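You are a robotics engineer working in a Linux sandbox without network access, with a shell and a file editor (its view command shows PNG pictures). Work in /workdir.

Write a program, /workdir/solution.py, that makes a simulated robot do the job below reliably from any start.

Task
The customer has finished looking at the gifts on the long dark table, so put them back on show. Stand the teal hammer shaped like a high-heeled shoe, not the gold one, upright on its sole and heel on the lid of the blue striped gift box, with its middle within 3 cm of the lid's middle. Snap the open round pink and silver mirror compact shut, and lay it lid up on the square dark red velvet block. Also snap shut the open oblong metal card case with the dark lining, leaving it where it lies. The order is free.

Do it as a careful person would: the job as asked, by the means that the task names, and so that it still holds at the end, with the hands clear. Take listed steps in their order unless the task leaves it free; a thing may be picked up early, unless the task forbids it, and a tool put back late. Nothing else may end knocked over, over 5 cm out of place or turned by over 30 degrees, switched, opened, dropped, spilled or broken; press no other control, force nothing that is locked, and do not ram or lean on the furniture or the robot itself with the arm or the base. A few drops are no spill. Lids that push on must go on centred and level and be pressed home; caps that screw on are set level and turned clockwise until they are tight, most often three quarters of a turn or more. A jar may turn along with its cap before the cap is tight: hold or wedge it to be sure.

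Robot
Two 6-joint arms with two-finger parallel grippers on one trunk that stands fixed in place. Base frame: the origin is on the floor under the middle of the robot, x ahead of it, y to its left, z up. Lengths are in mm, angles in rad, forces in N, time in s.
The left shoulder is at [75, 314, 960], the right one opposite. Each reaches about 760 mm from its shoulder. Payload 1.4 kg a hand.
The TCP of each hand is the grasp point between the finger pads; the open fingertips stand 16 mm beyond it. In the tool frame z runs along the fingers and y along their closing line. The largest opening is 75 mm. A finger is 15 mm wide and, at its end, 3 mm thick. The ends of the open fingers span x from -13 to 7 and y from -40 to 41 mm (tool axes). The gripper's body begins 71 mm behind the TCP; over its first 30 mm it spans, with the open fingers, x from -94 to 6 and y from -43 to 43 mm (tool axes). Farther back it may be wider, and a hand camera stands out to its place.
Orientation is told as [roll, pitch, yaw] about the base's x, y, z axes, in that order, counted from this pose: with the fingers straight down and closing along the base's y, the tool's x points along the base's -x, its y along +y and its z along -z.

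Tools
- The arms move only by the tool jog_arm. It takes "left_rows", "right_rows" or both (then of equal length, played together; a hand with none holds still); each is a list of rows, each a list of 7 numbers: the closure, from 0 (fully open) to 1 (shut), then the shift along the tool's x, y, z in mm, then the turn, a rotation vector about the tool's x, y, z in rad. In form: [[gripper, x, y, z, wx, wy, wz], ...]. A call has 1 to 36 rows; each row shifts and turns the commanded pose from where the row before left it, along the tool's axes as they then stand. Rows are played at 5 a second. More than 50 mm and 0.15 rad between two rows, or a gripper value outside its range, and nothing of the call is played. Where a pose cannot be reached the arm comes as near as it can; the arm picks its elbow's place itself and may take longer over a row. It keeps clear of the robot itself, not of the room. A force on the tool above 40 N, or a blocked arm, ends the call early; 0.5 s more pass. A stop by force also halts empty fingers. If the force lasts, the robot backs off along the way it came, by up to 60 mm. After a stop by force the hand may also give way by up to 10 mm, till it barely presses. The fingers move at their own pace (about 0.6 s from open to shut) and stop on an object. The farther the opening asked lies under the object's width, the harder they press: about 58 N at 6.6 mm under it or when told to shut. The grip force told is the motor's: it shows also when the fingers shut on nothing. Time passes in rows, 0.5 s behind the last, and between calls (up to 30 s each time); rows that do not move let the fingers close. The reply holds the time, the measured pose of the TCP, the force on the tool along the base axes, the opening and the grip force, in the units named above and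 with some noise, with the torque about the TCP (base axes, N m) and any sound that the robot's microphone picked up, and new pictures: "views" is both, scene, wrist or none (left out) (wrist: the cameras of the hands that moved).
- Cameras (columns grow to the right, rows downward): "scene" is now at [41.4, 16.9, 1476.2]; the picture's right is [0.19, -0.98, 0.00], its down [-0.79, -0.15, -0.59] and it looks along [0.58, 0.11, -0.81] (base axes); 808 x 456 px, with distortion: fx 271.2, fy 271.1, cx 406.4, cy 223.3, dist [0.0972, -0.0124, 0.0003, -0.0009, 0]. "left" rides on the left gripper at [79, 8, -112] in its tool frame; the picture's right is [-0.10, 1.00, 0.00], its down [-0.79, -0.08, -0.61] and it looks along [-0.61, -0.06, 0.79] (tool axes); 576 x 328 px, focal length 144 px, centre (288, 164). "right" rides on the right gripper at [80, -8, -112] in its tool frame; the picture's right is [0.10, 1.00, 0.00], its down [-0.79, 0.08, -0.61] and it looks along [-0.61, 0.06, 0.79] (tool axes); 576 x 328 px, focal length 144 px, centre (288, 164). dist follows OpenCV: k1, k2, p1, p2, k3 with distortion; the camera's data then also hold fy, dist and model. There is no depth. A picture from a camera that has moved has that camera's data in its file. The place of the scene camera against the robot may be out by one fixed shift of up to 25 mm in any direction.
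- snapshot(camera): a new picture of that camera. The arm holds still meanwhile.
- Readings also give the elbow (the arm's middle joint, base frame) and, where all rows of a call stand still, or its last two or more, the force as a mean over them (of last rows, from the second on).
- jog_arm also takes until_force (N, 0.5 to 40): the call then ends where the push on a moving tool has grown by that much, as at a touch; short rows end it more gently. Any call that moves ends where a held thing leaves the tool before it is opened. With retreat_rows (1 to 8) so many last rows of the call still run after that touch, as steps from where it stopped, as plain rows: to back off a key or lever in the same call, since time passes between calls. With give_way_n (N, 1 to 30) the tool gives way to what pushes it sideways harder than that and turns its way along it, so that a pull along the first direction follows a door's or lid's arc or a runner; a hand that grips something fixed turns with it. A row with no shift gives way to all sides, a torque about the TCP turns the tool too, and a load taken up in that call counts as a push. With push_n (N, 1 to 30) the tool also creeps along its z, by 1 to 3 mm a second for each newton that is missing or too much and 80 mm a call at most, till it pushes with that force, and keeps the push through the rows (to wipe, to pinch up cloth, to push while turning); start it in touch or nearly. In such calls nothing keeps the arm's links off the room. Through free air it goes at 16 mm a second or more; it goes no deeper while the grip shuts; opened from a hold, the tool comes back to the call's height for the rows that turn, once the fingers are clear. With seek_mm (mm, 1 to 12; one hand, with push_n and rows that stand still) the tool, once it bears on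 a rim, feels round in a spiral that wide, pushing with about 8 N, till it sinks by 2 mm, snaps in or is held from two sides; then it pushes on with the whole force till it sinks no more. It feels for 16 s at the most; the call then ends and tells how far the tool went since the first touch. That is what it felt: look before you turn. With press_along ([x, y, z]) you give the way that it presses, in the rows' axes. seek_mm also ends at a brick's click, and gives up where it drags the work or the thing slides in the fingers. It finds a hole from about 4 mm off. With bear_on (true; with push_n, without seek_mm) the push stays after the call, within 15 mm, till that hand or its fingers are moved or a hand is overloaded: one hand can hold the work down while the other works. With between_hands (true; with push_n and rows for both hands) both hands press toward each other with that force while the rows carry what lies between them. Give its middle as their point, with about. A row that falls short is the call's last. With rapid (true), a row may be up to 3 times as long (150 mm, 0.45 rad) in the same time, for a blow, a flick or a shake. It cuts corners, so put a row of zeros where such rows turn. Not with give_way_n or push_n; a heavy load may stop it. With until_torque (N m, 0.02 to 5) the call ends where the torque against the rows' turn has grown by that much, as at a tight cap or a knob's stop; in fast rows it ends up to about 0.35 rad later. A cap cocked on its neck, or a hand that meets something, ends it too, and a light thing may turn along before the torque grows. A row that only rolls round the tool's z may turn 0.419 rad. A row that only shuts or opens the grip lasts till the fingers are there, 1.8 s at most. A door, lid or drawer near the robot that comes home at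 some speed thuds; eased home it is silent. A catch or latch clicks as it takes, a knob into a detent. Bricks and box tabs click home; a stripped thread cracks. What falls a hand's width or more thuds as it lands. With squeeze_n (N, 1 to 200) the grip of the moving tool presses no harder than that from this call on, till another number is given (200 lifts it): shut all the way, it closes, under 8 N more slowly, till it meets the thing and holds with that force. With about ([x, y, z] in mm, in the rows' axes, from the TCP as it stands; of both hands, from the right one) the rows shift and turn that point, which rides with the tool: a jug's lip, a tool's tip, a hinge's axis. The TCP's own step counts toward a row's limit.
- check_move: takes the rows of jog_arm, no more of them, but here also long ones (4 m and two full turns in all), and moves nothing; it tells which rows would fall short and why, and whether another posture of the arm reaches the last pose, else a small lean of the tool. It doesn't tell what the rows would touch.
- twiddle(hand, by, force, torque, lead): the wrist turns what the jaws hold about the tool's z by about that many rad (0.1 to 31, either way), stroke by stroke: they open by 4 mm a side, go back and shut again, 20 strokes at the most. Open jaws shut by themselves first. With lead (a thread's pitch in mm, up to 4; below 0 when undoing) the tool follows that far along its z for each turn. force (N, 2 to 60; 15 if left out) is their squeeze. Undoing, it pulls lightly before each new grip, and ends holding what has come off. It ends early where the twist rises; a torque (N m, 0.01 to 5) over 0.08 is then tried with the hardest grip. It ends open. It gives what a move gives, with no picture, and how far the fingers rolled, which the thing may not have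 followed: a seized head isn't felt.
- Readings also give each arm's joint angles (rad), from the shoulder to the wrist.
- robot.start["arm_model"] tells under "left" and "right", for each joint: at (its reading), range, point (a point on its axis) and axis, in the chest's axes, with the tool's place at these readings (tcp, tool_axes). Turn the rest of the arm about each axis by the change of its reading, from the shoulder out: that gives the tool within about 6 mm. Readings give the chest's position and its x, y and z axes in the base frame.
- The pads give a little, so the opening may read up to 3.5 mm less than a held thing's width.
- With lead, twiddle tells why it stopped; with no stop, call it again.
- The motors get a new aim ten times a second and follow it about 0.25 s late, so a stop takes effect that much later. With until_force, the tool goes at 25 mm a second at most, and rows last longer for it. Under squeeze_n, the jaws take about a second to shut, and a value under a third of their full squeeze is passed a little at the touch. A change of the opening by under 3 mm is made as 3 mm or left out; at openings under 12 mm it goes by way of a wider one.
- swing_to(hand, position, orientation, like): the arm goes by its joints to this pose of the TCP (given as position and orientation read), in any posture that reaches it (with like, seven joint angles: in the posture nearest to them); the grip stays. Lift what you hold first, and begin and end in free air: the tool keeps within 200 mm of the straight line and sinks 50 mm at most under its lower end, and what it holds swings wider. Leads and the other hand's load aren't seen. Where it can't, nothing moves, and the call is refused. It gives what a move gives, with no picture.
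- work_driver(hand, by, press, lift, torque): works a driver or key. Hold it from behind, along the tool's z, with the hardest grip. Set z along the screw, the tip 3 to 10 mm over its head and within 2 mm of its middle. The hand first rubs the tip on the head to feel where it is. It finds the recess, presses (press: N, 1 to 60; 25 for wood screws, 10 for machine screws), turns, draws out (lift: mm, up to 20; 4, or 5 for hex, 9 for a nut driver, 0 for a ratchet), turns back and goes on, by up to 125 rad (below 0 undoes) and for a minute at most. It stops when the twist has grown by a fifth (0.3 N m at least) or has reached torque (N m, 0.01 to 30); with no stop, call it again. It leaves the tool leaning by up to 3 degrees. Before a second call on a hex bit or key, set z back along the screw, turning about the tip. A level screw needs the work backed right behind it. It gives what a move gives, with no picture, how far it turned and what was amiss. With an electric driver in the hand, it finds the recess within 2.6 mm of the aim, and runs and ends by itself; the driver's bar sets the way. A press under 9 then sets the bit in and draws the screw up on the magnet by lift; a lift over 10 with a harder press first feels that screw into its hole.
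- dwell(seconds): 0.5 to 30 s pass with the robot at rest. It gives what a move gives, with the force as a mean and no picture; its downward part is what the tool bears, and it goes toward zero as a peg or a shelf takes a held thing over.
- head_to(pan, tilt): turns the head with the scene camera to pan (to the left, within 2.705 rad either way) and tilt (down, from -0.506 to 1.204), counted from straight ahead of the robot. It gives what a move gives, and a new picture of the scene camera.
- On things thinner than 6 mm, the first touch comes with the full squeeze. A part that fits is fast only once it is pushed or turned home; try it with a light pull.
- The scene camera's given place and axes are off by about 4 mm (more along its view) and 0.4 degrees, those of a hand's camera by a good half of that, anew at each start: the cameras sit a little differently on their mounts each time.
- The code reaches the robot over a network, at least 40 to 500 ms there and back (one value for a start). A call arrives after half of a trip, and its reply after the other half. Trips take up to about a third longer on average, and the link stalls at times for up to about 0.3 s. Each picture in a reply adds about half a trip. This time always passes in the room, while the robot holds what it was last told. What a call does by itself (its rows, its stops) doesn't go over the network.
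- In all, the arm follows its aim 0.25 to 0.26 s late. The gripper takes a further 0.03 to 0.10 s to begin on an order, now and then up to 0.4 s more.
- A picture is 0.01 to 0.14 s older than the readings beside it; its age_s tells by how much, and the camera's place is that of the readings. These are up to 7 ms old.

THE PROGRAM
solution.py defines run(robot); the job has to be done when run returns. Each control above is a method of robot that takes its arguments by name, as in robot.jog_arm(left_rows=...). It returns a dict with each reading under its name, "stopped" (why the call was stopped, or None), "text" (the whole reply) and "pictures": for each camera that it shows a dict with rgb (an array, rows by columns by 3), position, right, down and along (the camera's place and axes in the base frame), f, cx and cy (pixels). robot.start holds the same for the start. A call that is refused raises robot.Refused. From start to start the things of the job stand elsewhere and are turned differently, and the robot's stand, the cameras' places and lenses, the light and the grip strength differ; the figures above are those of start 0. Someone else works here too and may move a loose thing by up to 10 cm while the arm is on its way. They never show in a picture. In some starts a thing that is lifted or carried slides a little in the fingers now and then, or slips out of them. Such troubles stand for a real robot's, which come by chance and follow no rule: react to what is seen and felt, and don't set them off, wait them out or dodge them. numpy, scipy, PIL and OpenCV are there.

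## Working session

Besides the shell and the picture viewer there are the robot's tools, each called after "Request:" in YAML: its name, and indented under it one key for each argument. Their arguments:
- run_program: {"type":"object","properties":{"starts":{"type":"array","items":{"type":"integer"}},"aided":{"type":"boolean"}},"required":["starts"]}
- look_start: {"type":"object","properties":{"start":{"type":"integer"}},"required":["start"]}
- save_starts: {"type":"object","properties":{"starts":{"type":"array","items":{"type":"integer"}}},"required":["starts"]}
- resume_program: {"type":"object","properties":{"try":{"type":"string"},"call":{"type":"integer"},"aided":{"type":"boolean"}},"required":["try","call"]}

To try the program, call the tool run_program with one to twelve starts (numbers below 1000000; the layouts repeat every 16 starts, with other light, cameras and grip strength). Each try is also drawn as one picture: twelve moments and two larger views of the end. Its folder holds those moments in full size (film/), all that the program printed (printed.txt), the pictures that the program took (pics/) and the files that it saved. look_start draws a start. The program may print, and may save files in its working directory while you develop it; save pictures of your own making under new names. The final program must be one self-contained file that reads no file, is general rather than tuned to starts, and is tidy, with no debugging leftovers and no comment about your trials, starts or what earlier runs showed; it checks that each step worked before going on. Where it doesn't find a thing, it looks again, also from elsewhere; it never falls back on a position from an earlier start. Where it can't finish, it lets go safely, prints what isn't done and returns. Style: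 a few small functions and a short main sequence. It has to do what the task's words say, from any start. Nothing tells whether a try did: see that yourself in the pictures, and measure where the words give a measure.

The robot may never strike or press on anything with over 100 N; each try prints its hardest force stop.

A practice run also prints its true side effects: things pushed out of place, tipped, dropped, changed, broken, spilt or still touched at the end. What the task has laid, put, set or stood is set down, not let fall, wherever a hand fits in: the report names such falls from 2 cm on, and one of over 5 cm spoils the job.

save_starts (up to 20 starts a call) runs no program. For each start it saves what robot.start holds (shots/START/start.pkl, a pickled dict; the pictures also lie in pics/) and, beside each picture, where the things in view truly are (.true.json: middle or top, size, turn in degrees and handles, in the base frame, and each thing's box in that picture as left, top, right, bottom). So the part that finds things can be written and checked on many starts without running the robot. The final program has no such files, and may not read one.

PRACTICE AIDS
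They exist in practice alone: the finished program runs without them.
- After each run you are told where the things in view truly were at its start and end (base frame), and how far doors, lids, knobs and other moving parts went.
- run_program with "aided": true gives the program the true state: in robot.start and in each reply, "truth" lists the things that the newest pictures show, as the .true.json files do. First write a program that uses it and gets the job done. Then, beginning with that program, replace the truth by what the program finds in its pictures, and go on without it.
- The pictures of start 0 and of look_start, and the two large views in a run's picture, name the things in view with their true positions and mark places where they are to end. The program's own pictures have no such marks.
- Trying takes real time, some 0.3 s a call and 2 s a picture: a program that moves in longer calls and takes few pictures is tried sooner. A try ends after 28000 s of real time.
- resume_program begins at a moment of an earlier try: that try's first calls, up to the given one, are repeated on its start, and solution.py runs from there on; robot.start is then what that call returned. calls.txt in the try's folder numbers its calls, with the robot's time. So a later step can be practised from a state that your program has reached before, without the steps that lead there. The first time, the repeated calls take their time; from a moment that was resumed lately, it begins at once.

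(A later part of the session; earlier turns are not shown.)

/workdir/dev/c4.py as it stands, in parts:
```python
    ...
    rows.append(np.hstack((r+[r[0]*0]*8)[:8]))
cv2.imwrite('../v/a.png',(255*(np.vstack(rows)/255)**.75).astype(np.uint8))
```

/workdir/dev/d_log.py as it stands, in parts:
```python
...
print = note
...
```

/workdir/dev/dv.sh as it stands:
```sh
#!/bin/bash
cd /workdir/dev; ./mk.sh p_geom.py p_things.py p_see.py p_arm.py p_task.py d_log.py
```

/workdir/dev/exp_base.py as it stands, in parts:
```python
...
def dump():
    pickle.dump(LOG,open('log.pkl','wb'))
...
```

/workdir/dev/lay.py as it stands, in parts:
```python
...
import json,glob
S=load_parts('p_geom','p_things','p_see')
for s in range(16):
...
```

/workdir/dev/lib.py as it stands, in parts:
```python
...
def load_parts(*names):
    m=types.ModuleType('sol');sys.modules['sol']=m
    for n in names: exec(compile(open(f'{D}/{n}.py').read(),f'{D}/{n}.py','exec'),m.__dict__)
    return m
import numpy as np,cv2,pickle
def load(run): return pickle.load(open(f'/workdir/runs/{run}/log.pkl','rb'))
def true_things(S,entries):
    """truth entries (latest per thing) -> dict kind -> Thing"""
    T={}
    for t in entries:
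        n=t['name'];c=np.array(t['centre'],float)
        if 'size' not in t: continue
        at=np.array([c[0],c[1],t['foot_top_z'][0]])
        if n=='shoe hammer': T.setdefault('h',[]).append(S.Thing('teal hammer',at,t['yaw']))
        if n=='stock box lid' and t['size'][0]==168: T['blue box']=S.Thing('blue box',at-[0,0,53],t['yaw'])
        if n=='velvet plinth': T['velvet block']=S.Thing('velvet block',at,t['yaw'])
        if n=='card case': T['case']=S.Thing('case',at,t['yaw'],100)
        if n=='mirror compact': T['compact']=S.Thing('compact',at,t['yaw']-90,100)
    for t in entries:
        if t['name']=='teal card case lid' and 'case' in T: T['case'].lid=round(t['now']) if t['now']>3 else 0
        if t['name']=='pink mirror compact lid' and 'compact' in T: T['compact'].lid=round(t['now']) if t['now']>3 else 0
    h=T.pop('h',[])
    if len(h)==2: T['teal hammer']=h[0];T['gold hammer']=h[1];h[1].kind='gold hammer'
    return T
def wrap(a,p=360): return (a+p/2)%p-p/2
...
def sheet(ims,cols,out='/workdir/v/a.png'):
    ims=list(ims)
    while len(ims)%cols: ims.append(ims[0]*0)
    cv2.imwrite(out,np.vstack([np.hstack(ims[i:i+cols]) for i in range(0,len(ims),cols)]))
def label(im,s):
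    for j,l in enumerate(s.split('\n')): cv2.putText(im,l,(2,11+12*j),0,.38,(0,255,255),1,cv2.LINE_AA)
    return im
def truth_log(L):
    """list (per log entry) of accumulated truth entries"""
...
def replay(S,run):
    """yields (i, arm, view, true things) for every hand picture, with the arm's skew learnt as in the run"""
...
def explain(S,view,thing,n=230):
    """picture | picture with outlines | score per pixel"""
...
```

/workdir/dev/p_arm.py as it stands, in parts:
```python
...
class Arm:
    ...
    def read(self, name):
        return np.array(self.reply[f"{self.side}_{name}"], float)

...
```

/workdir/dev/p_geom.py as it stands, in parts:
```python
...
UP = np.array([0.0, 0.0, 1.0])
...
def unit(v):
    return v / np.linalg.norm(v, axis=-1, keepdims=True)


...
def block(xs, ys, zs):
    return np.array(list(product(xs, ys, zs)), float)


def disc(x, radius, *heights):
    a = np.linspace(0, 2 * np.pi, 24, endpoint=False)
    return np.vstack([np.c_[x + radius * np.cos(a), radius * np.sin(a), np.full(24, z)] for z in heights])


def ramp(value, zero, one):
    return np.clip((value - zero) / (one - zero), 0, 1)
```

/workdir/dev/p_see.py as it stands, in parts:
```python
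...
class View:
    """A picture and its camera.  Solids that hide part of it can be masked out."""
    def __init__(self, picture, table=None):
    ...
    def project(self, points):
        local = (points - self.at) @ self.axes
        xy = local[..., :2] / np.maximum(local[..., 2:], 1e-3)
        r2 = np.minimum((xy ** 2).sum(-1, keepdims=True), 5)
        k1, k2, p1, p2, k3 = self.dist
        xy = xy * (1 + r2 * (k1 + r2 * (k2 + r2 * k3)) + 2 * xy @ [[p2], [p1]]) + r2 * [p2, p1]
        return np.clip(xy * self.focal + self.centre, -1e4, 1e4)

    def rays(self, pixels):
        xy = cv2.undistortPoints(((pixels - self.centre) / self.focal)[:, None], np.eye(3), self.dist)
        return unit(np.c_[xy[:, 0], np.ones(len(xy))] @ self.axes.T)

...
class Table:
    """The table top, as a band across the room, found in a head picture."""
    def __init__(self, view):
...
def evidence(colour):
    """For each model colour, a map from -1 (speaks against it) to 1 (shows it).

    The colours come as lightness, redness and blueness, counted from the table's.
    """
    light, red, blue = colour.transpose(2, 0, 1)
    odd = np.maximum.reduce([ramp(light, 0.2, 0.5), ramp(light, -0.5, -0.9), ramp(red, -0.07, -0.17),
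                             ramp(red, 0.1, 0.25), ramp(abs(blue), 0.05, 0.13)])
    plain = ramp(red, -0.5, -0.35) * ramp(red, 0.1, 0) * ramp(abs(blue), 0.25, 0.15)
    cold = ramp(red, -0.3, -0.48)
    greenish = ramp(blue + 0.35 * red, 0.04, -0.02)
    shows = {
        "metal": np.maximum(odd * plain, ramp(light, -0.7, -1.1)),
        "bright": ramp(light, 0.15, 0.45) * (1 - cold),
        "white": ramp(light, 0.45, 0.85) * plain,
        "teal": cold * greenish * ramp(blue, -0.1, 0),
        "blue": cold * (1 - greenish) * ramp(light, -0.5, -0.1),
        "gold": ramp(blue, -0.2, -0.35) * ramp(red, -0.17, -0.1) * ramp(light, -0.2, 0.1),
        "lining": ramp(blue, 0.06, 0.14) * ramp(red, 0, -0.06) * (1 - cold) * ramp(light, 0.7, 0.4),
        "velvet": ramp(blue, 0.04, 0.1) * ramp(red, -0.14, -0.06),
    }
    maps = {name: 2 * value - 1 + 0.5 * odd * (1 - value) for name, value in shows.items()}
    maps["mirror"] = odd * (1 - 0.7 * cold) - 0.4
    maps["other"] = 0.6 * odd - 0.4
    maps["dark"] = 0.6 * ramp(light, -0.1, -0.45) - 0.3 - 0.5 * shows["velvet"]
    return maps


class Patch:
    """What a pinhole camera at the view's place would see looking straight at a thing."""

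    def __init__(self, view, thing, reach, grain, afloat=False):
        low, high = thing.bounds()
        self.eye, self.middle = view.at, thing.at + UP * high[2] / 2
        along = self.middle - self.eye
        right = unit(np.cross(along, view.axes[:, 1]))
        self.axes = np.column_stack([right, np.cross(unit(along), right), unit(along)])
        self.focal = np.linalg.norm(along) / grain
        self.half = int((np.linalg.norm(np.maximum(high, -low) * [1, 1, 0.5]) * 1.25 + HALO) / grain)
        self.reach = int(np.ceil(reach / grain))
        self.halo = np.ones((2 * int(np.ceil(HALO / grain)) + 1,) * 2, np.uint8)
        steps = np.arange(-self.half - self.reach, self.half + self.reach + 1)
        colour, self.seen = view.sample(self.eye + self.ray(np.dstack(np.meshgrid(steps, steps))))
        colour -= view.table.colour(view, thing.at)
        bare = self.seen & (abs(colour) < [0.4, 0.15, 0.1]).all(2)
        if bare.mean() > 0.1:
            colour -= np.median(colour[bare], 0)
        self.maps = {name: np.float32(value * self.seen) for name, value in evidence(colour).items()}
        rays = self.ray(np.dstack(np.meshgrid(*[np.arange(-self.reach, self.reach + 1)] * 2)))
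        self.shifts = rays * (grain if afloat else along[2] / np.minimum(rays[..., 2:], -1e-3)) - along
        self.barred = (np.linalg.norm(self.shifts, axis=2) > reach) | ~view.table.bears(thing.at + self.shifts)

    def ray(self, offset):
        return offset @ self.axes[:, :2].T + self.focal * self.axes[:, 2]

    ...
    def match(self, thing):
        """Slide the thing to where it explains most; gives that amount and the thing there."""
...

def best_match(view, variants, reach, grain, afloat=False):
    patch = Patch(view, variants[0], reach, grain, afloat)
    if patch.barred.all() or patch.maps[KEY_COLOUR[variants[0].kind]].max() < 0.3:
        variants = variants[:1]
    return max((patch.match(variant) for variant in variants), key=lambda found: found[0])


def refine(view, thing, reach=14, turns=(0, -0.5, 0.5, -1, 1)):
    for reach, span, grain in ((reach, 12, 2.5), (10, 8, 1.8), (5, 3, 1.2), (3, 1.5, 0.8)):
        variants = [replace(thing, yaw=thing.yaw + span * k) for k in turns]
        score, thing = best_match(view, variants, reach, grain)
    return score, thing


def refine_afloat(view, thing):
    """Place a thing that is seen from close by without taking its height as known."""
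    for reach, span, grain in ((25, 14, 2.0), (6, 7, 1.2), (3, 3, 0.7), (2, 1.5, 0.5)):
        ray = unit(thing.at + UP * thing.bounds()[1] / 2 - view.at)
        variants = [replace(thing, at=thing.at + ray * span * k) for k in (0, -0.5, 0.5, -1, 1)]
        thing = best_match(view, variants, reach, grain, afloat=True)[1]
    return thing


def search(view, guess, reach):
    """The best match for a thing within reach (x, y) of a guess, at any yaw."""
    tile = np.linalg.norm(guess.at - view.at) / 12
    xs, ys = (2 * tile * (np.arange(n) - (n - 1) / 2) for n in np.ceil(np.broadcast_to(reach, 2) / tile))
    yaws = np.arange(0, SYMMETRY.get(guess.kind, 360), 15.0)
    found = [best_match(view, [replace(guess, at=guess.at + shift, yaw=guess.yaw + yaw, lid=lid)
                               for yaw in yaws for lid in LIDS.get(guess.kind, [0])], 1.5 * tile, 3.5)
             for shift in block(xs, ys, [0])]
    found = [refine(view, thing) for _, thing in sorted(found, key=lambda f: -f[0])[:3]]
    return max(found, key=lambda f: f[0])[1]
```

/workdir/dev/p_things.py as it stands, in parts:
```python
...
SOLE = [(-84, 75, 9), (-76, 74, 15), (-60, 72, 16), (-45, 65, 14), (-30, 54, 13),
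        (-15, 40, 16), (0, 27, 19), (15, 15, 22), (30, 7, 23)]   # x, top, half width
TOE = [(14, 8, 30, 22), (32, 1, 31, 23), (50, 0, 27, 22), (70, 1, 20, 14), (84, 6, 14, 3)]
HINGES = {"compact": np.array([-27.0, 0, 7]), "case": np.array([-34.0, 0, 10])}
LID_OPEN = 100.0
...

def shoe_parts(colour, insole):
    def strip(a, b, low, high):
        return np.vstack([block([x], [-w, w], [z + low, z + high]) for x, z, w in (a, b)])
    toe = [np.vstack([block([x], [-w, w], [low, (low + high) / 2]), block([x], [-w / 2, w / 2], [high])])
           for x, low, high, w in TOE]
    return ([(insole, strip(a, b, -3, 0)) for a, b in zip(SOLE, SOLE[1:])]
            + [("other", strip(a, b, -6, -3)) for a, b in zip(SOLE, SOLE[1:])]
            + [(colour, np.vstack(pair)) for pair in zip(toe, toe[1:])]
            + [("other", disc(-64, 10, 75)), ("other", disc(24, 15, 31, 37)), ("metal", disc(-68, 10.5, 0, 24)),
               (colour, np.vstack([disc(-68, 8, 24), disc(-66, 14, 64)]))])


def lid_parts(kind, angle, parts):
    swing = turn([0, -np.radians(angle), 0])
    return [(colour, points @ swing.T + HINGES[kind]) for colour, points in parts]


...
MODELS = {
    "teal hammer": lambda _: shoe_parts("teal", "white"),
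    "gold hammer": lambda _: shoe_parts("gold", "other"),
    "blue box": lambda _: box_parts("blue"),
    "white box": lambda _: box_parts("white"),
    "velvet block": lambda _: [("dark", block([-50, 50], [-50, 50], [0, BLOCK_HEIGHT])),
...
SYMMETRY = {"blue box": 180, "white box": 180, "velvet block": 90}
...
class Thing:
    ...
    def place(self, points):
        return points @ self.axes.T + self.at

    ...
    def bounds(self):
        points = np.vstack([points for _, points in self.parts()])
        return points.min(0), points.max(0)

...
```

```bash
cd /workdir/dev && cat > x2.py <<'E'
from lib import *
S=load_parts('p_geom','p_things','p_see','p_arm')
def rect(v,t,o,a,b,ra,rb,sc=4):
    A,B=np.meshgrid(np.arange(*ra,1/sc),np.arange(rb[1],rb[0],-1/sc))
    P=t.place(np.array(o)+A[...,None]*a+B[...,None]*b)
    im=cv2.remap(v.rgb,v.project(P).astype(np.float32),None,cv2.INTER_CUBIC)[...,::-1];im=(255*(im/255)**.6).astype(np.uint8).copy()
    for x in range(-100,101,10):
        for z in range(-100,101,10):
            u=(int((x-ra[0])*sc),int((rb[1]-z)*sc));cv2.circle(im,u,1,(0,0,255) if x==0 or z==0 else (0,255,255),-1)
        if x%20==0: cv2.putText(im,str(x),(int((x-ra[0])*sc)-8,im.shape[0]-3),0,.35,(0,255,255));cv2.putText(im,str(x),(0,int((rb[1]-x)*sc)+3),0,.35,(0,255,255))
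    return im
X,Y,Z=np.eye(3);ims=[]
for i,arm,v,T in replay(S,'007_start1'):
    if i==109: t=T['teal hammer'];t.at=t.at+[-1,-4,-1];ims.append(rect(v,t,[-68,0,0],Y,Z,(-30,30),(-15,90)))
    if i==102: t=S.refine(v,T['teal hammer'])[1];top=rect(v,t,[0,0,74],X,Y,(-100,-20),(-52.5,52.5))
for i,arm,v,T in replay(S,'008_start2'):
    if i==204: t=T['teal hammer'];t.at=t.at+[3,2,-6];ims.append(rect(v,t,[-68,0,0],Y,Z,(-30,30),(-15,90)))
ims.append(top);side=[]
import glob
for run in sorted(os.path.basename(r) for r in glob.glob('../runs/00[578]*')):
  for i,arm,v,T in replay(S,run):
    if 'teal hammer' not in T: continue
    t=T['teal hammer'];d=(v.at-t.at-[0,0,40])@t.axes;u=v.project(t.at+[0,0,40])
    q=abs(d[1])/np.linalg.norm(d)
    if q>.75 and np.linalg.norm(d)<400 and (abs(u-[288,140])<[240,110]).all() and v.free[int(u[1]),int(u[0])]:
        side.append((q-np.linalg.norm(d)/1500,run,i,v,t,d))
side.sort(key=lambda s:-s[0])
out=[]
for q,run,i,v,t,d in side[:3]:
    f=S.refine(v,t,25)[1];print(run,i,d.round(),round(f.fit,2),(f.at-t.at).round());out.append(rect(v,f,[0,0,0],X,Z,(-100,100),(-15,90)))
cv2.imwrite('../v/a.png',np.vstack([np.hstack(ims+out[:1]),np.hstack(out[1:3])]))
E
time python3 x2.py
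```

```text
005_start13 9 [ -64. -293.  111.] -0.08 [-1. 12.  0.]
005_start13 8 [ -91. -305.  153.] -0.15 [-5. 20.  0.]
005_start1 23 [-125. -287.  195.] 0.46 [-1.  1.  0.]
real	0m23.636s
user	0m23.257s
sys	0m0.760s
```

View /workdir/v/a.png

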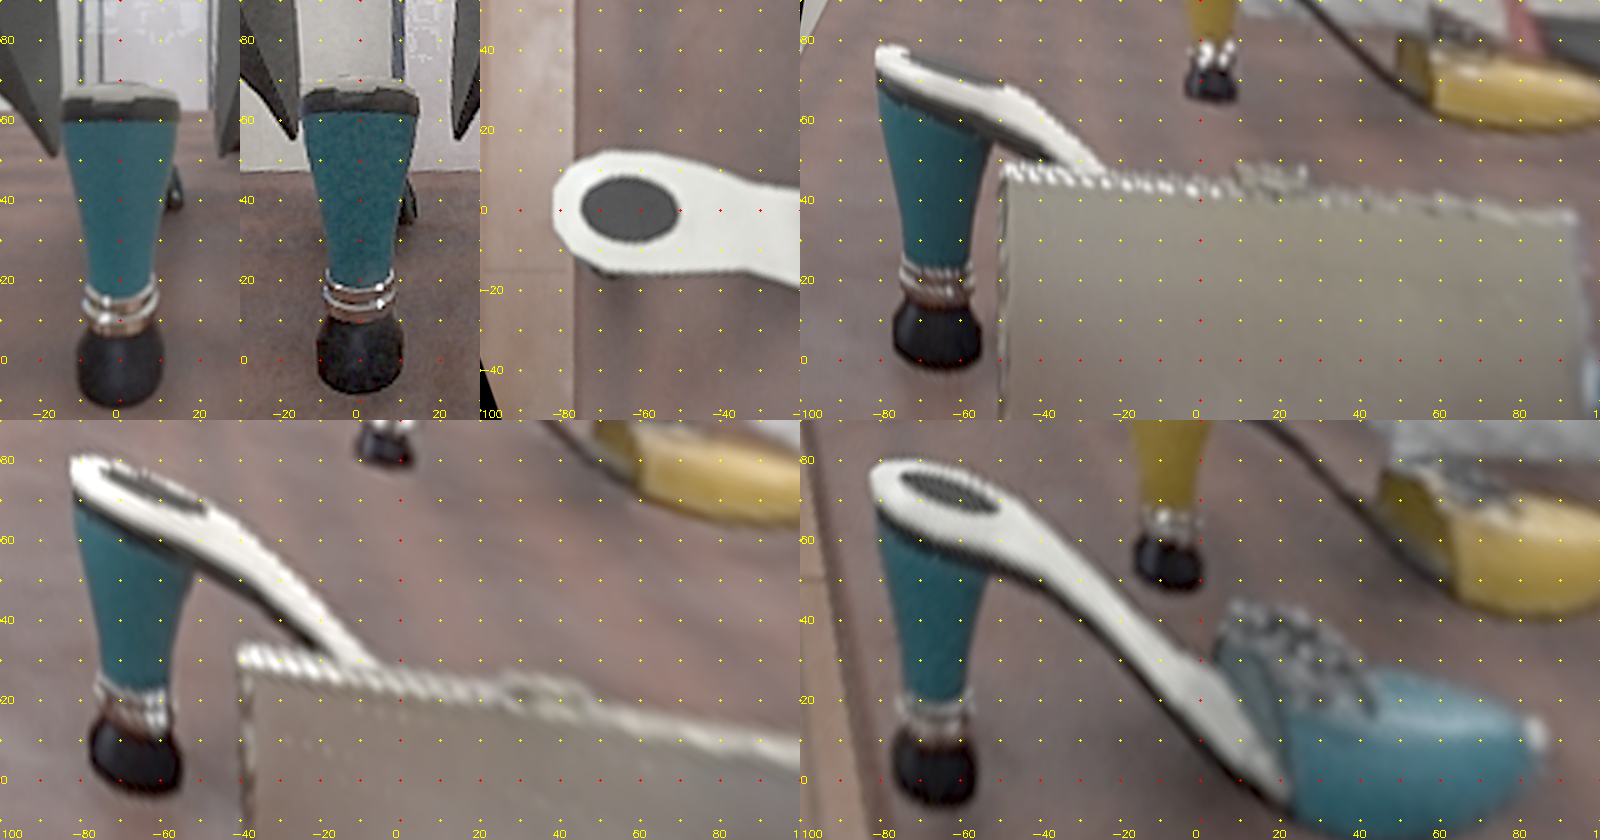

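```bash
cd /workdir/dev && cat > db.py <<'E'
# cache of hand views with truth:  db.build(runs), db.views(S, run)
from lib import *
import glob
def build(S,run):
    out=[]
    for i,arm,v,T in replay(S,run):
        out.append(dict(i=i,side=arm.side,at=v.at,axes=v.axes,focal=v.focal,centre=v.centre,rgb=v.rgb,free=np.packbits(v.free),table=v.table.__dict__,
                        T={k:(t.at,t.yaw,t.lid) for k,t in T.items()},width=arm.read('width'),tcp=arm.position,tool=arm.axes))
    pickle.dump(out,open(f'/workdir/runs/{run}/views.pkl','wb'))
def views(S,run):
    if not os.path.exists(f'/workdir/runs/{run}/views.pkl'): build(S,run)
    for d in pickle.load(open(f'/workdir/runs/{run}/views.pkl','rb')):
        d['T']={k:S.Thing(k,*x) for k,x in d['T'].items()};d['run']=run
        yield d
def view(S,d):
    tab=S.Table.__new__(S.Table);tab.__dict__=d['table']
    v=S.View(dict(rgb=d['rgb'],position=d['at'],right=d['axes'][:,0],down=d['axes'][:,1],along=d['axes'][:,2],f=d['focal'][0],cx=d['centre'][0]+.5,cy=d['centre'][1]+.5),tab)
    v.free=np.unpackbits(d['free']).reshape(v.free.shape);return v
def runs(pat): return sorted(os.path.basename(r) for r in glob.glob('/workdir/runs/'+pat))
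def sees(d,t,maxd=330):
    p=(t.at+[0,0,t.bounds()[1][2]/2]-d['at'])@d['axes']
    if p[2]<30 or np.linalg.norm(p)>maxd: return False
    u=p[:2]/p[2]*d['focal']+d['centre'];return 60<u[0]<516 and 20<u[1]<290
E
cat > t1.py <<'E'
import db;from lib import *
S=load_parts('p_geom','p_things','p_see','p_arm')
n=0;h=0
for r in db.runs('00[578]*'):
    for d in db.views(S,r):
        n+=1
        if 'teal hammer' in d['T'] and db.sees(d,d['T']['teal hammer']): h+=1
print(n,h)
E
time python3 t1.py; df -h /workdir | tail -1
```

```text
287 82
/dev/vda        252G  2.2G   80G   3% /
real	0m19.247s
user	0m18.898s
sys	0m0.721s
```

```bash
cd /workdir/dev && cp -r /workdir/dev /workdir/dev_ctx2 2>/dev/null; python3 - <<'E'
s=open('p_things.py').read()
a=s.index('SOLE = ');b=s.index('HINGES =')
s=s[:a]+'''SOLE = [(-83, 76, 6), (-75, 75, 13), (-62, 72, 15), (-50, 67, 14), (-34, 56, 12), (-20, 43, 13),
        (-5, 28, 17), (10, 15, 21), (25, 7, 23)]                    # x, top, half width
TOE = [(12, 12, 32, 21), (30, 1, 30, 23), (50, 0, 26, 22), (70, 1, 20, 15), (84, 6, 14, 3)]  # x, low, high, half width
HEEL = [(-67, 0, 10), (-67, 4, 11.5), (-67, 14, 8.5), (-67, 22, 8), (-66, 64, 15)]           # x, z, radius
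BROOCH = [22, 16, 32, 38]
X = [2.5, 7, 0.55]
'''+s[b:]
a=s.index('def shoe_parts');b=s.index('def lid_parts')
s=s[:a]+'''def shoe_parts(colour, insole):
    def strips(sections, low, high, share=1.0):
        cuts = [block([x], [-w * share, w * share], [z + low, z + high]) for x, z, w in sections]
        return [np.vstack(pair) for pair in zip(cuts, cuts[1:])]
    toe = [np.vstack([block([x], [-w, w], [low, (low + high) / 2]), block([x], [-w / 2, w / 2], [high])])
           for x, low, high, w in TOE]
    heel = [disc(x, radius, z) for x, z, radius in HEEL]
    return ([(insole, strip) for strip in strips(SOLE, -X[0], 0)]
            + [("dark", strip) for strip in strips(SOLE, -X[1], -X[0])]
            + [("other", strip) for strip in strips(SOLE[1:4], 0, 0.5, X[2])]
            + [(colour, np.vstack(pair)) for pair in zip(toe, toe[1:])] + [("mirror", disc(*BROOCH))]
            + [("black", np.vstack(heel[:3])), ("mirror", np.vstack(heel[2:4])), (colour, np.vstack(heel[3:]))])


'''+s[b:]
open('p_things.py','w').write(s)
s=open('p_see.py').read()
s=s.replace('''        "teal": cold''','''        "black": ramp(light, -0.3, -0.7) * (1 - cold),
        "teal": cold''')
s=s.replace("def __init__(self, view, thing, reach, grain, afloat=False):","def __init__(self, view, thing, reach, grain, normal=UP):")
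s=s.replace("self.shifts = rays * (grain if afloat else along[2] / np.minimum(rays[..., 2:], -1e-3)) - along",
 "self.shifts = rays / np.maximum(rays @ normal / (along @ normal), 1e-3)[..., None] - along")
s=s.replace("def best_match(view, variants, reach, grain, afloat=False):\n    patch = Patch(view, variants[0], reach, grain, afloat)","def best_match(view, variants, reach, grain, normal=UP):\n    patch = Patch(view, variants[0], reach, grain, normal)")
a=s.index('def refine_afloat');b=s.index('def search')
s=s[:a]+s[b:]
open('p_see.py','w').write(s)
E
cat > tune.py <<'E'
import db,time;from lib import *
S=load_parts('p_geom','p_things','p_see','p_arm')
D=[]
for r in db.runs('00[578]*'):
    for d in db.views(S,r):
        t=d['T'].get('teal hammer')
        if t and db.sees(d,t,380) and not 5<d['width']<40:
            v=db.view(S,d);ray=S.unit(t.at+[0,0,38]-v.at);f=t
            if ray[2]>-.45:
                for reach,g in((25,2),(10,1.2),(5,.8),(3,.6)): f=S.best_match(v,[S.replace(f,yaw=f.yaw+k) for k in(0,-2,2)],reach,g,S.unit(ray*[1,1,0]))[1]
            else: f=S.refine(v,t,25)[1]
            print(r,d['i'],'el %.0f d %.0f'%(np.degrees(np.arcsin(-ray[2])),np.linalg.norm(t.at-v.at)),(f.at-t.at).round(),'%.0f %.2f %.2f'%(wrap(f.yaw-t.yaw),f.fit,f.shown)) if len(sys.argv)>1 else 0
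            if f.fit>.35 and f.shown>.7: D.append((S.Patch(v,f,2.4,.8,ray),f,ray))
print(len(D),np.percentile([f.fit for _,f,_ in D],[0,10,50,90,100]).round(2))
pickle.dump([(p.__dict__,f.__dict__,r) for p,f,r in D],open('/tmp/shoe.pkl','wb'))
E
time python3 tune.py 1
```

```text
005_start1 15 el 56 d 348 [-0. -5.  0.] 0 0.56 1.00
005_start1 16 el 58 d 268 [-1. -5.  0.] 0 0.62 1.00
005_start1 17 el 59 d 248 [-1. -5.  0.] 0 0.64 1.00
005_start1 18 el 59 d 247 [-1. -4.  0.] 0 0.64 1.00
005_start1 23 el 32 d 391 [-1.  0.  0.] -1 0.52 1.00
005_start10 15 el 58 d 356 [4. 0. 0.] 0 0.61 1.00
005_start10 16 el 62 d 274 [ 9. -0.  0.] 1 0.70 1.00
005_start10 17 el 59 d 245 [7. 3. 0.] 0 0.73 1.00
005_start10 18 el 58 d 240 [ 9. -9.  0.] 2 0.76 1.00
005_start10 21 el 47 d 356 [-41.  -3.   0.] 0 0.03 0.98
005_start10 22 el 42 d 313 [ -2. -11.   0.] 1 0.62 1.00
005_start10 23 el 36 d 352 [ -3. -17.   0.] -8 0.58 0.38
005_start11 15 el 56 d 356 [1. 2. 0.] 1 0.51 1.00
005_start11 16 el 61 d 276 [2. 1. 0.] 1 0.64 1.00
005_start11 17 el 56 d 264 [1. 3. 0.] 0 0.67 1.00
005_start11 18 el 72 d 229 [0. 1. 0.] 0 0.69 0.68
005_start13 8 el 26 d 372 [-3.  1.  3.] 8 -0.15 1.00
005_start13 9 el 21 d 336 [ 1. -0.  2.] 8 -0.10 1.00
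005_start13 15 el 57 d 356 [-2. -5.  0.] -1 0.54 1.00
005_start13 16 el 66 d 270 [ 33. -11.   0.] 0 0.57 1.00
005_start13 17 el 57 d 237 [ 8. -5.  0.] -2 0.72 1.00
005_start13 18 el 54 d 237 [ 1. -5.  0.] 1 0.72 1.00
005_start13 21 el 58 d 286 [ 1. -9.  0.] 1 0.61 0.54
005_start13 23 el 44 d 269 [ 3. -5.  0.] -2 0.67 1.00
005_start2 15 el 54 d 352 [2. 4. 0.] 0 0.54 1.00
005_start2 16 el 57 d 274 [-3.  3.  0.] -2 0.47 1.00
005_start2 17 el 56 d 244 [6. 4. 0.] 0 0.61 1.00
005_start2 18 el 55 d 240 [2. 4. 0.] 0 0.48 1.00
005_start2 21 el 46 d 367 [4. 4. 0.] 0 0.65 1.00
005_start2 22 el 41 d 322 [5. 3. 0.] 1 0.62 1.00
005_start2 23 el 35 d 353 [3. 4. 0.] -1 0.59 0.76
005_start3 15 el 47 d 330 [-0. -0.  0.] -2 0.60 1.00
005_start3 16 el 43 d 239 [-1.  3.  0.] -1 0.64 0.75
005_start3 19 el 35 d 393 [0. 1. 0.] 0 0.63 0.67
005_start3 20 el 29 d 350 [2. 4. 0.] 1 0.71 0.82
005_start4 15 el 50 d 341 [ 5. -2.  0.] 0 0.67 1.00
005_start4 16 el 47 d 250 [ 5. -1.  0.] 0 0.70 0.94
005_start4 17 el 46 d 361 [ 6. -4.  0.] -1 0.74 0.59
005_start4 20 el 33 d 366 [ 2. -0.  0.] 1 0.73 1.00
005_start7 15 el 53 d 349 [-3. -8.  0.] 0 0.60 1.00
005_start7 16 el 52 d 262 [ -3. -10.   0.] 0 0.66 1.00
005_start7 17 el 42 d 216 [  0. -10.   0.] -2 0.65 1.00
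005_start7 18 el 39 d 210 [-5. -0.  0.] 0 0.58 0.91
007_start1 102 el 68 d 248 [-2. -2.  0.] 0 0.67 1.00
007_start1 106 el 29 d 213 [-6. -5.  0.] -2 0.55 1.00
007_start1 109 el 14 d 184 [-0. -9. -5.] -4 0.74 0.98
007_start1 128 el 36 d 230 [-1.  5.  0.] -2 0.38 0.90
008_start0 9 el 42 d 201 [-3. -1.  0.] -4 0.44 0.36
008_start0 48 el 43 d 191 [-1.  0.  0.] -5 0.40 0.32
008_start0 128 el 56 d 255 [-1.  4.  0.] 0 0.65 1.00
008_start0 132 el 34 d 217 [3. 3. 0.] -2 0.70 1.00
008_start0 135 el 19 d 188 [-0. -3.  4.] -6 0.86 1.00
008_start0 159 el 46 d 260 [ 3. -5.  0.] -1 0.48 1.00
008_start2 183 el 48 d 250 [3. 4. 0.] 0 0.52 1.00
008_start2 193 el 37 d 225 [ 1. -2.  0.] 2 0.52 0.57
008_start2 197 el 49 d 251 [2. 2. 0.] -1 0.58 1.00
008_start2 201 el 26 d 203 [-0. -4. -4.] -6 0.59 0.99
008_start2 204 el 10 d 180 [-0. -1. -5.] -2 0.63 1.00
008_start2 208 el 25 d 202 [-0. -1. -3.] -4 0.56 1.00
008_start3 239 el 27 d 283 [-5. -1.  0.] 2 0.65 0.66
008_start3 242 el 29 d 266 [-1.  2.  0.] -2 0.63 1.00
008_start3 246 el 17 d 186 [-0. -5. -1.] -4 0.74 0.86
008_start3 248 el 0 d 169 [ -1. -11.  -0.] -8 0.77 0.98
008_start3 253 el 30 d 272 [0. 1. 0.] -2 0.62 1.00
008_start3 257 el 16 d 188 [-0. -7. -0.] -6 0.76 0.93
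008_start3 259 el 1 d 170 [ -1. -10.  -1.] -8 0.77 0.99
008_start4 180 el 27 d 286 [8. 1. 0.] -1 0.73 1.00
008_start4 183 el 40 d 249 [ 5. -1.  0.] 0 0.69 1.00
008_start4 187 el 17 d 186 [-0. -7. 10.] -4 0.87 0.99
008_start4 193 el 2 d 165 [ 0.  4. 11.] 6 0.70 0.99
008_start4 218 el 29 d 275 [13. -8.  0.] -3 0.58 1.00
008_start5 147 el 45 d 261 [-5. -4.  0.] 0 0.53 1.00
008_start6 106 el 69 d 250 [1. 1. 0.] 0 0.75 1.00
008_start6 110 el 21 d 197 [-0. -4.  3.] -2 0.77 0.98
008_start6 113 el 5 d 176 [-0. -6.  5.] -4 0.78 0.99
008_start6 135 el 28 d 280 [12. -5.  0.] -1 0.58 1.00
64 [0.38 0.53 0.64 0.76 0.87]
real	0m22.031s
user	0m21.188s
sys	0m1.168s
```

```bash
cd /workdir/dev && cat > tune2.py <<'E'
from lib import *
S=load_parts('p_geom','p_things','p_see','p_arm')
D=[]
for p,f,r in pickle.load(open('/tmp/shoe.pkl','rb')):
    P=S.Patch.__new__(S.Patch);P.__dict__=p;P.barred[:]=False;D.append((P,S.Thing(**f)))
D=D[::1]
for n in('SOLE','TOE','HEEL'): setattr(S,n,[list(r) for r in getattr(S,n)])
def score():
    parts=S.shoe_parts('teal','white');S.MODELS['teal hammer']=lambda _:parts
    return np.mean([P.match(f)[0] for P,f in D])
slots=[(r,j,1.) for r in S.SOLE for j in(1,2)]+[(S.SOLE[0],0,1.),(S.SOLE[1],0,1),(S.SOLE[3],0,1)]+[(r,j,1.5) for r in S.TOE for j in(2,3)]+[(S.TOE[0],0,2),(S.TOE[0],1,2),(S.TOE[-1],0,1)]\
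 +[(r,j,1.) for r in S.HEEL for j in(0,1,2) if not(r is S.HEEL[0] and j==1)]+[(S.BROOCH,j,1.5) for j in range(4)]+[(S.X,0,1.),(S.X,1,1.),(S.X,2,.08)]
b=score();print(b)
for it in range(3):
    for r,j,st in slots:
        for sg in(1,-1):
            r[j]+=sg*st;s=score()
            if s>b+2: b=s;break
            r[j]-=sg*st
    print(it,b,np.percentile([P.match(f)[1].fit for P,f in D],[0,10,50,90,100]).round(2),flush=True)
print(S.SOLE,S.TOE,S.HEEL,S.BROOCH,S.X,sep='\n')
E
time timeout 560 python3 tune2.py
```

```text
3907.7214
0 4063.3262 [0.46 0.57 0.69 0.79 0.87]
1 4095.1172 [0.45 0.57 0.68 0.78 0.86]
2 4102.96 [0.45 0.57 0.69 0.79 0.86]
[[-83.0, 78.0, 6.0], [-74, 75.0, 14.0], [-62, 71.0, 15.0], [-50, 66.0, 14.0], [-34, 56.0, 12.0], [-20, 42.0, 13.0], [-5, 27.0, 15.0], [10, 15.0, 18.0], [25, 7.0, 23.0]]
[[14, 10, 32.0, 19.5], [30, 1, 30.0, 23.0], [50, 0, 24.5, 20.5], [70, 1, 18.5, 13.5], [84, 6, 14.0, 3.0]]
[[-68.0, 0, 10.0], [-67.0, 2.0, 11.5], [-66.0, 15.0, 9.5], [-66.0, 23.0, 7.0], [-67.0, 65.0, 15.0]]
[22.0, 17.5, 35.0, 35.0]
[2.5, 8.0, 0.47000000000000003]
real	7m8.884s
user	6m11.938s
sys	0m57.040s
```

```bash
cd /workdir/dev && python3 - <<'E'
s=open('p_things.py').read()
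a=s.index('SOLE = ');b=s.index('HINGES =')
s=s[:a]+'''SOLE = [(-83, 77, 6), (-74, 75, 14), (-62, 71, 15), (-50, 66, 14), (-34, 56, 12), (-20, 42, 13),
        (-5, 27, 15), (10, 15, 18), (25, 7, 23)]                                              # x, top, half width
TOE = [(14, 10, 32, 20), (30, 1, 30, 23), (50, 0, 25, 21), (70, 1, 19, 14), (84, 6, 14, 3)]   # x, low, high, half width
HEEL = [(0, 10), (2, 11.5), (15, 9.5), (23, 7), (65, 15)]                                     # z, radius
'''+s[b:]
s=s.replace("heel = [disc(x, radius, z) for x, z, radius in HEEL]","heel = [disc(-67, radius, z) for z, radius in HEEL]")
s=s.replace("-X[0], 0)","-2.5, 0)").replace("-X[1], -X[0])","-8, -2.5)").replace("X[2])","0.5)").replace("disc(*BROOCH)","disc(22, 17, 35)")
open('p_things.py','w').write(s)
from lib import *
L=load('007_start1');TL=truth_log(L)
for t in TL[-1]:
    if any(k in t['name'] for k in('compact','case','velvet')): print(t)
for t in TL[6]:
    if any(k in t['name'] for k in('compact','white','stock box','pad')): print(t)
E
cat > t2.py <<'E'
import db;from lib import *
S=load_parts('p_geom','p_things','p_see','p_arm')
kind=sys.argv[1];lid=float(sys.argv[2]) if len(sys.argv)>2 else None
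R=[]
for r in db.runs(os.environ.get('RUNS','00[578]*')):
    for d in db.views(S,r):
        t=d['T'].get(kind)
        if t and db.sees(d,t,300) and not 5<d['width']<56 and (lid is None or abs(t.lid-lid)<20):
            v=db.view(S,d);ray=S.unit(t.at-v.at)
            if ray[2]>-.5: continue
            f=S.refine(v,t,25)[1]
            if f.shown>.8: R.append((f.fit,r,d['i'],(f.at-t.at).round()[:2],round(wrap(f.yaw-t.yaw,S.SYMMETRY.get(kind,360))),v,f))
R.sort(key=lambda r:r[0]);print(len(R),np.percentile([r[0] for r in R],[0,10,50,90,100]).round(2))
pick=R[:6]+[R[int(len(R)*k)] for k in(.3,.6,.9)]
sheet([label(explain(S,r[5],r[6],170),f'{r[1]} {r[2]} fit {r[0]:.2f} {r[3]} {r[4]}') for r in pick],3)
E
python3 t2.py compact 0
```

```text
{'name': 'card case', 'centre': [380.0, 179.0, 765.0], 'size': [68.0, 94.0, 10.0], 'yaw': -92.0, 'tilt': 0, 'foot_top_z': [760.0, 770.0]}
{'name': 'mirror compact', 'centre': [543.0, -122.0, 793.0], 'size': [54.0, 54.0, 6.0], 'yaw': -27.0, 'tilt': 0, 'foot_top_z': [790.0, 796.0]}
{'name': 'pink mirror compact lid', 'centre': [543.0, -122.0, 800.0], 'handles': [[530.0, -148.0, 800.0]], 'moves': 'turns', 'axis': [-0.89, 0.45, 0.0], 'pivot': [555.0, -98.0, 797.0], 'now': -0.0, 'shut_open': [0.0, 115.0]}
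{'name': 'teal card case lid', 'centre': [380.0, 179.0, 773.0], 'handles': [[379.0, 143.0, 772.0]], 'moves': 'turns', 'axis': [-1.0, 0.03, 0.0], 'pivot': [381.0, 213.0, 770.0], 'now': -0.0, 'shut_open': [0.0, 115.0]}
{'name': 'velvet corner', 'centre': [523.0, -155.0, 791.0], 'moves': 'turns', 'axis': [-0.91, 0.42, 0.0], 'pivot': [528.0, -145.0, 790.0], 'now': 14.0, 'shut_open': [0.0, 26.0]}
{'name': 'velvet plinth', 'centre': [541.0, -116.0, 775.0], 'size': [100.0, 100.0, 30.0], 'yaw': -160.0, 'tilt': 0, 'foot_top_z': [760.0, 790.0]}
{'name': 'mirror compact', 'centre': [429.0, -52.0, 763.0], 'size': [54.0, 54.0, 6.0], 'yaw': -14.0, 'tilt': 0, 'foot_top_z': [760.0, 766.0]}
{'name': 'order pad', 'centre': [420.0, 726.0, 766.0], 'size': [100.0, 140.0, 12.0], 'yaw': -86.0, 'tilt': 0, 'foot_top_z': [760.0, 772.0]}
{'name': 'pink mirror compact lid', 'centre': [438.0, -18.0, 793.0], 'handles': [[439.0, -14.0, 822.0]], 'moves': 'turns', 'axis': [-0.97, 0.25, 0.0], 'pivot': [436.0, -26.0, 767.0], 'now': 100.1, 'shut_open': [0.0, 115.0]}
{'name': 'stock box lid', 'centre': [500.0, -526.0, 815.0], 'size': [158.0, 118.0, 20.0], 'yaw': -89.0, 'tilt': 0, 'foot_top_z': [805.0, 825.0]}
{'name': 'stock box lid', 'centre': [540.0, 183.0, 823.0], 'size': [168.0, 118.0, 20.0], 'yaw': -90.0, 'tilt': 0, 'foot_top_z': [813.0, 833.0]}
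{'name': 'stock box', 'centre': [500.0, -526.0, 790.0], 'size': [150.0, 110.0, 61.0], 'yaw': -89.0, 'tilt': 0, 'foot_top_z': [760.0, 821.0]}
{'name': 'stock box', 'centre': [540.0, 183.0, 794.0], 'size': [160.0, 110.0, 69.0], 'yaw': -90.0, 'tilt': 0, 'foot_top_z': [760.0, 829.0]}
40 [0.42 0.59 0.7  0.8  0.82]
```

View /workdir/v/a.png

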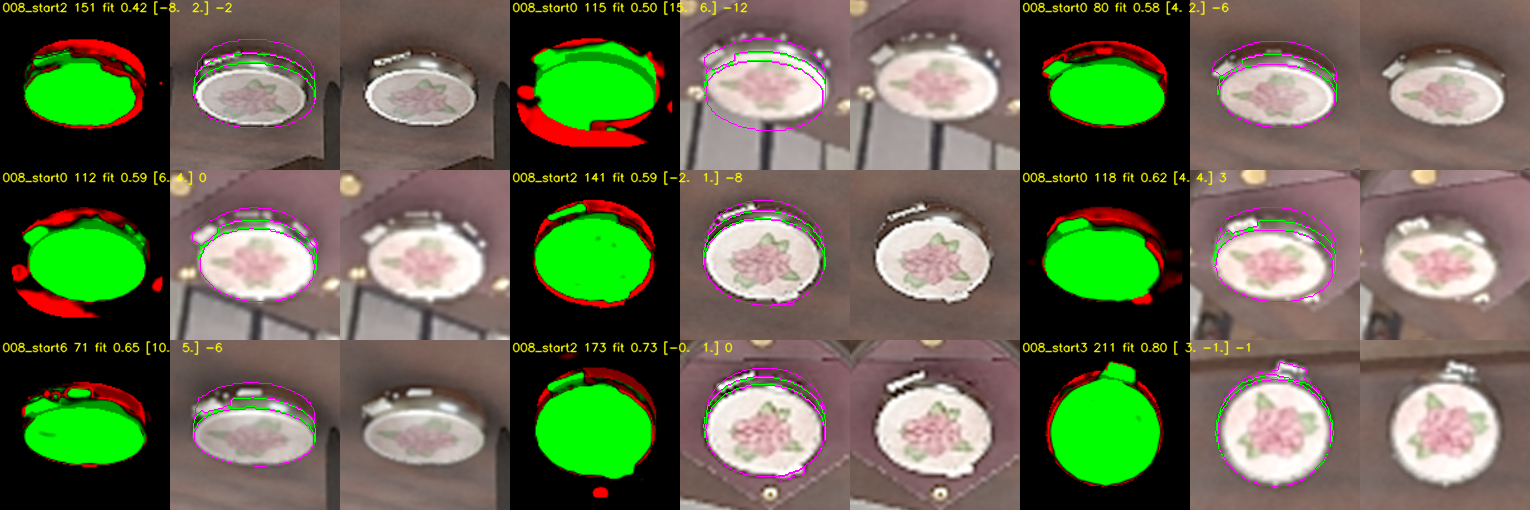

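```bash
cd /workdir/dev && python3 t2.py "velvet block" && cp ../v/a.png ../v/b.png && python3 t2.py case 0 && python3 -c "
import cv2,numpy as np
cv2.imwrite('../v/a.png',np.vstack([cv2.imread('../v/b.png'),cv2.imread('../v/a.png')[170:]]))"
```

```text
42 [0.26 0.32 0.6  0.75 0.84]
1 [0.74 0.74 0.74 0.74 0.74]
```

View /workdir/v/a.png

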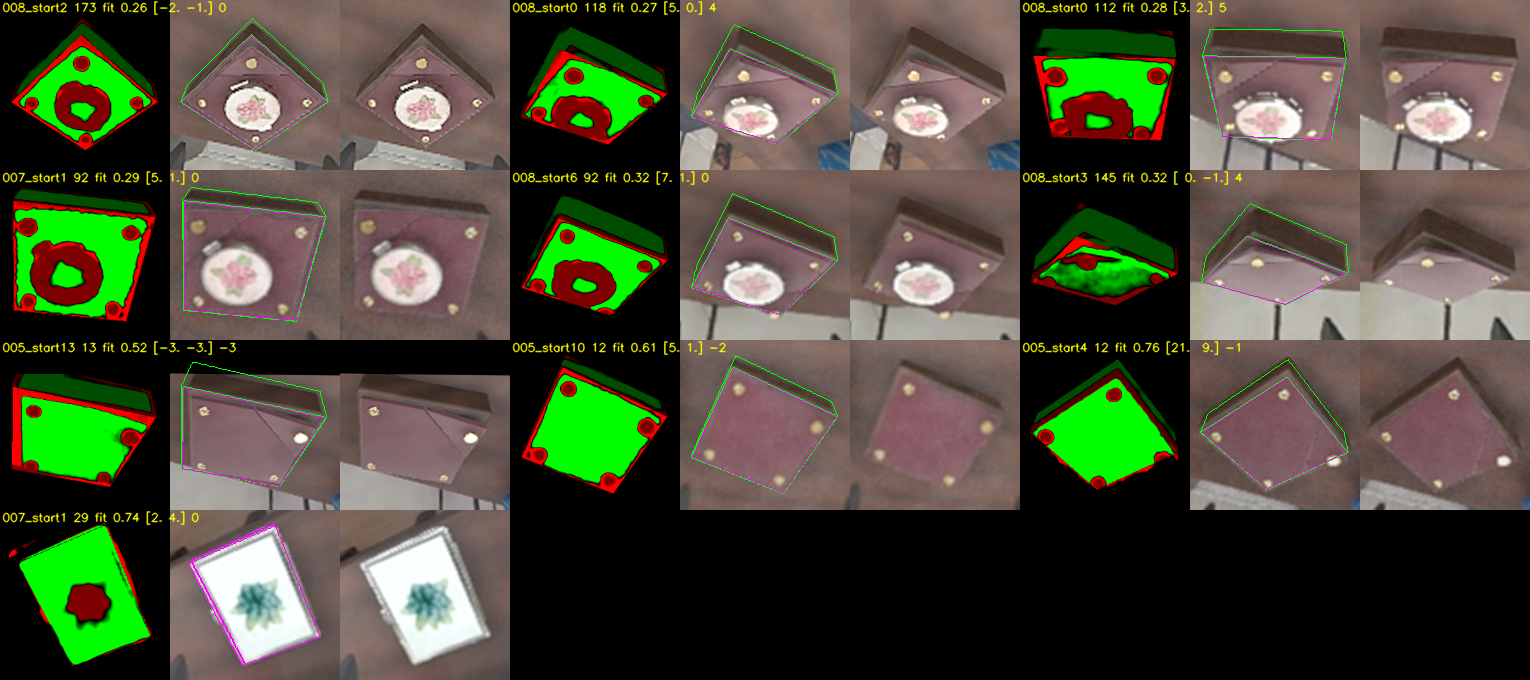

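```bash
cd /workdir/dev && cat > t3.py <<'E'
import db;from lib import *
S=load_parts('p_geom','p_things','p_see','p_arm')
ims=[]
for r in db.runs('00[578]*'):
    n=0
    for d in db.views(S,r):
        t=d['T'].get('velvet block');c=d['T'].get('compact')
        if t and db.sees(d,t,260) and not 5<d['width']<56 and c.at[2]<770 and n<2:
            v=db.view(S,d);ray=S.unit(t.at-v.at)
            if ray[2]>-.5: continue
            f=S.refine(v,t,25)[1]
            if f.shown>.9:
                n+=1
                A,B=np.meshgrid(np.arange(-60,60,.6),np.arange(60,-60,-.6));P=f.place(np.dstack([A,B,A*0+30]))
                im=cv2.remap(v.rgb,v.project(P).astype(np.float32),None,cv2.INTER_CUBIC)[...,::-1];im=(255*(im/255)**.7).astype(np.uint8).copy()
                ims.append((im,f'{r[4:]} el {np.degrees(np.arcsin(-ray[2])):.0f}'))
m=np.mean([i for i,_ in ims],0).astype(np.uint8)
for x in range(-50,51,10):
    for y in range(-50,51,10): m[int((60-y)/.6),int((x+60)/.6)]=(0,255,255)
sheet([m]+[label(i,s) for i,s in ims[:23]],8)
g=m.astype(float).mean(2)
for sx,sy in((1,1),(1,-1),(-1,1),(-1,-1)):
    A,B=np.meshgrid(np.arange(-60,60,.6),np.arange(60,-60,-.6));k=np.hypot(A-37*sx,B-37*sy)<9;w=np.clip(g-np.median(g[k])-8,0,None)*k
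    print(sx,sy,(w*A).sum()/w.sum(),(w*B).sum()/w.sum(),np.sqrt((w>w.max()/3).sum()*.36/np.pi))
E
python3 t3.py
```

```text
1 1 32.24452554744547 35.74504692387898 0.586323014283504
1 -1 35.647824175824404 -37.38118681318704 3.5664636619352055
-1 1 -36.11591968911912 35.864883419689065 3.9185799608411798
-1 -1 -36.786773858921116 -36.9547717842326 3.2292153646638346
```

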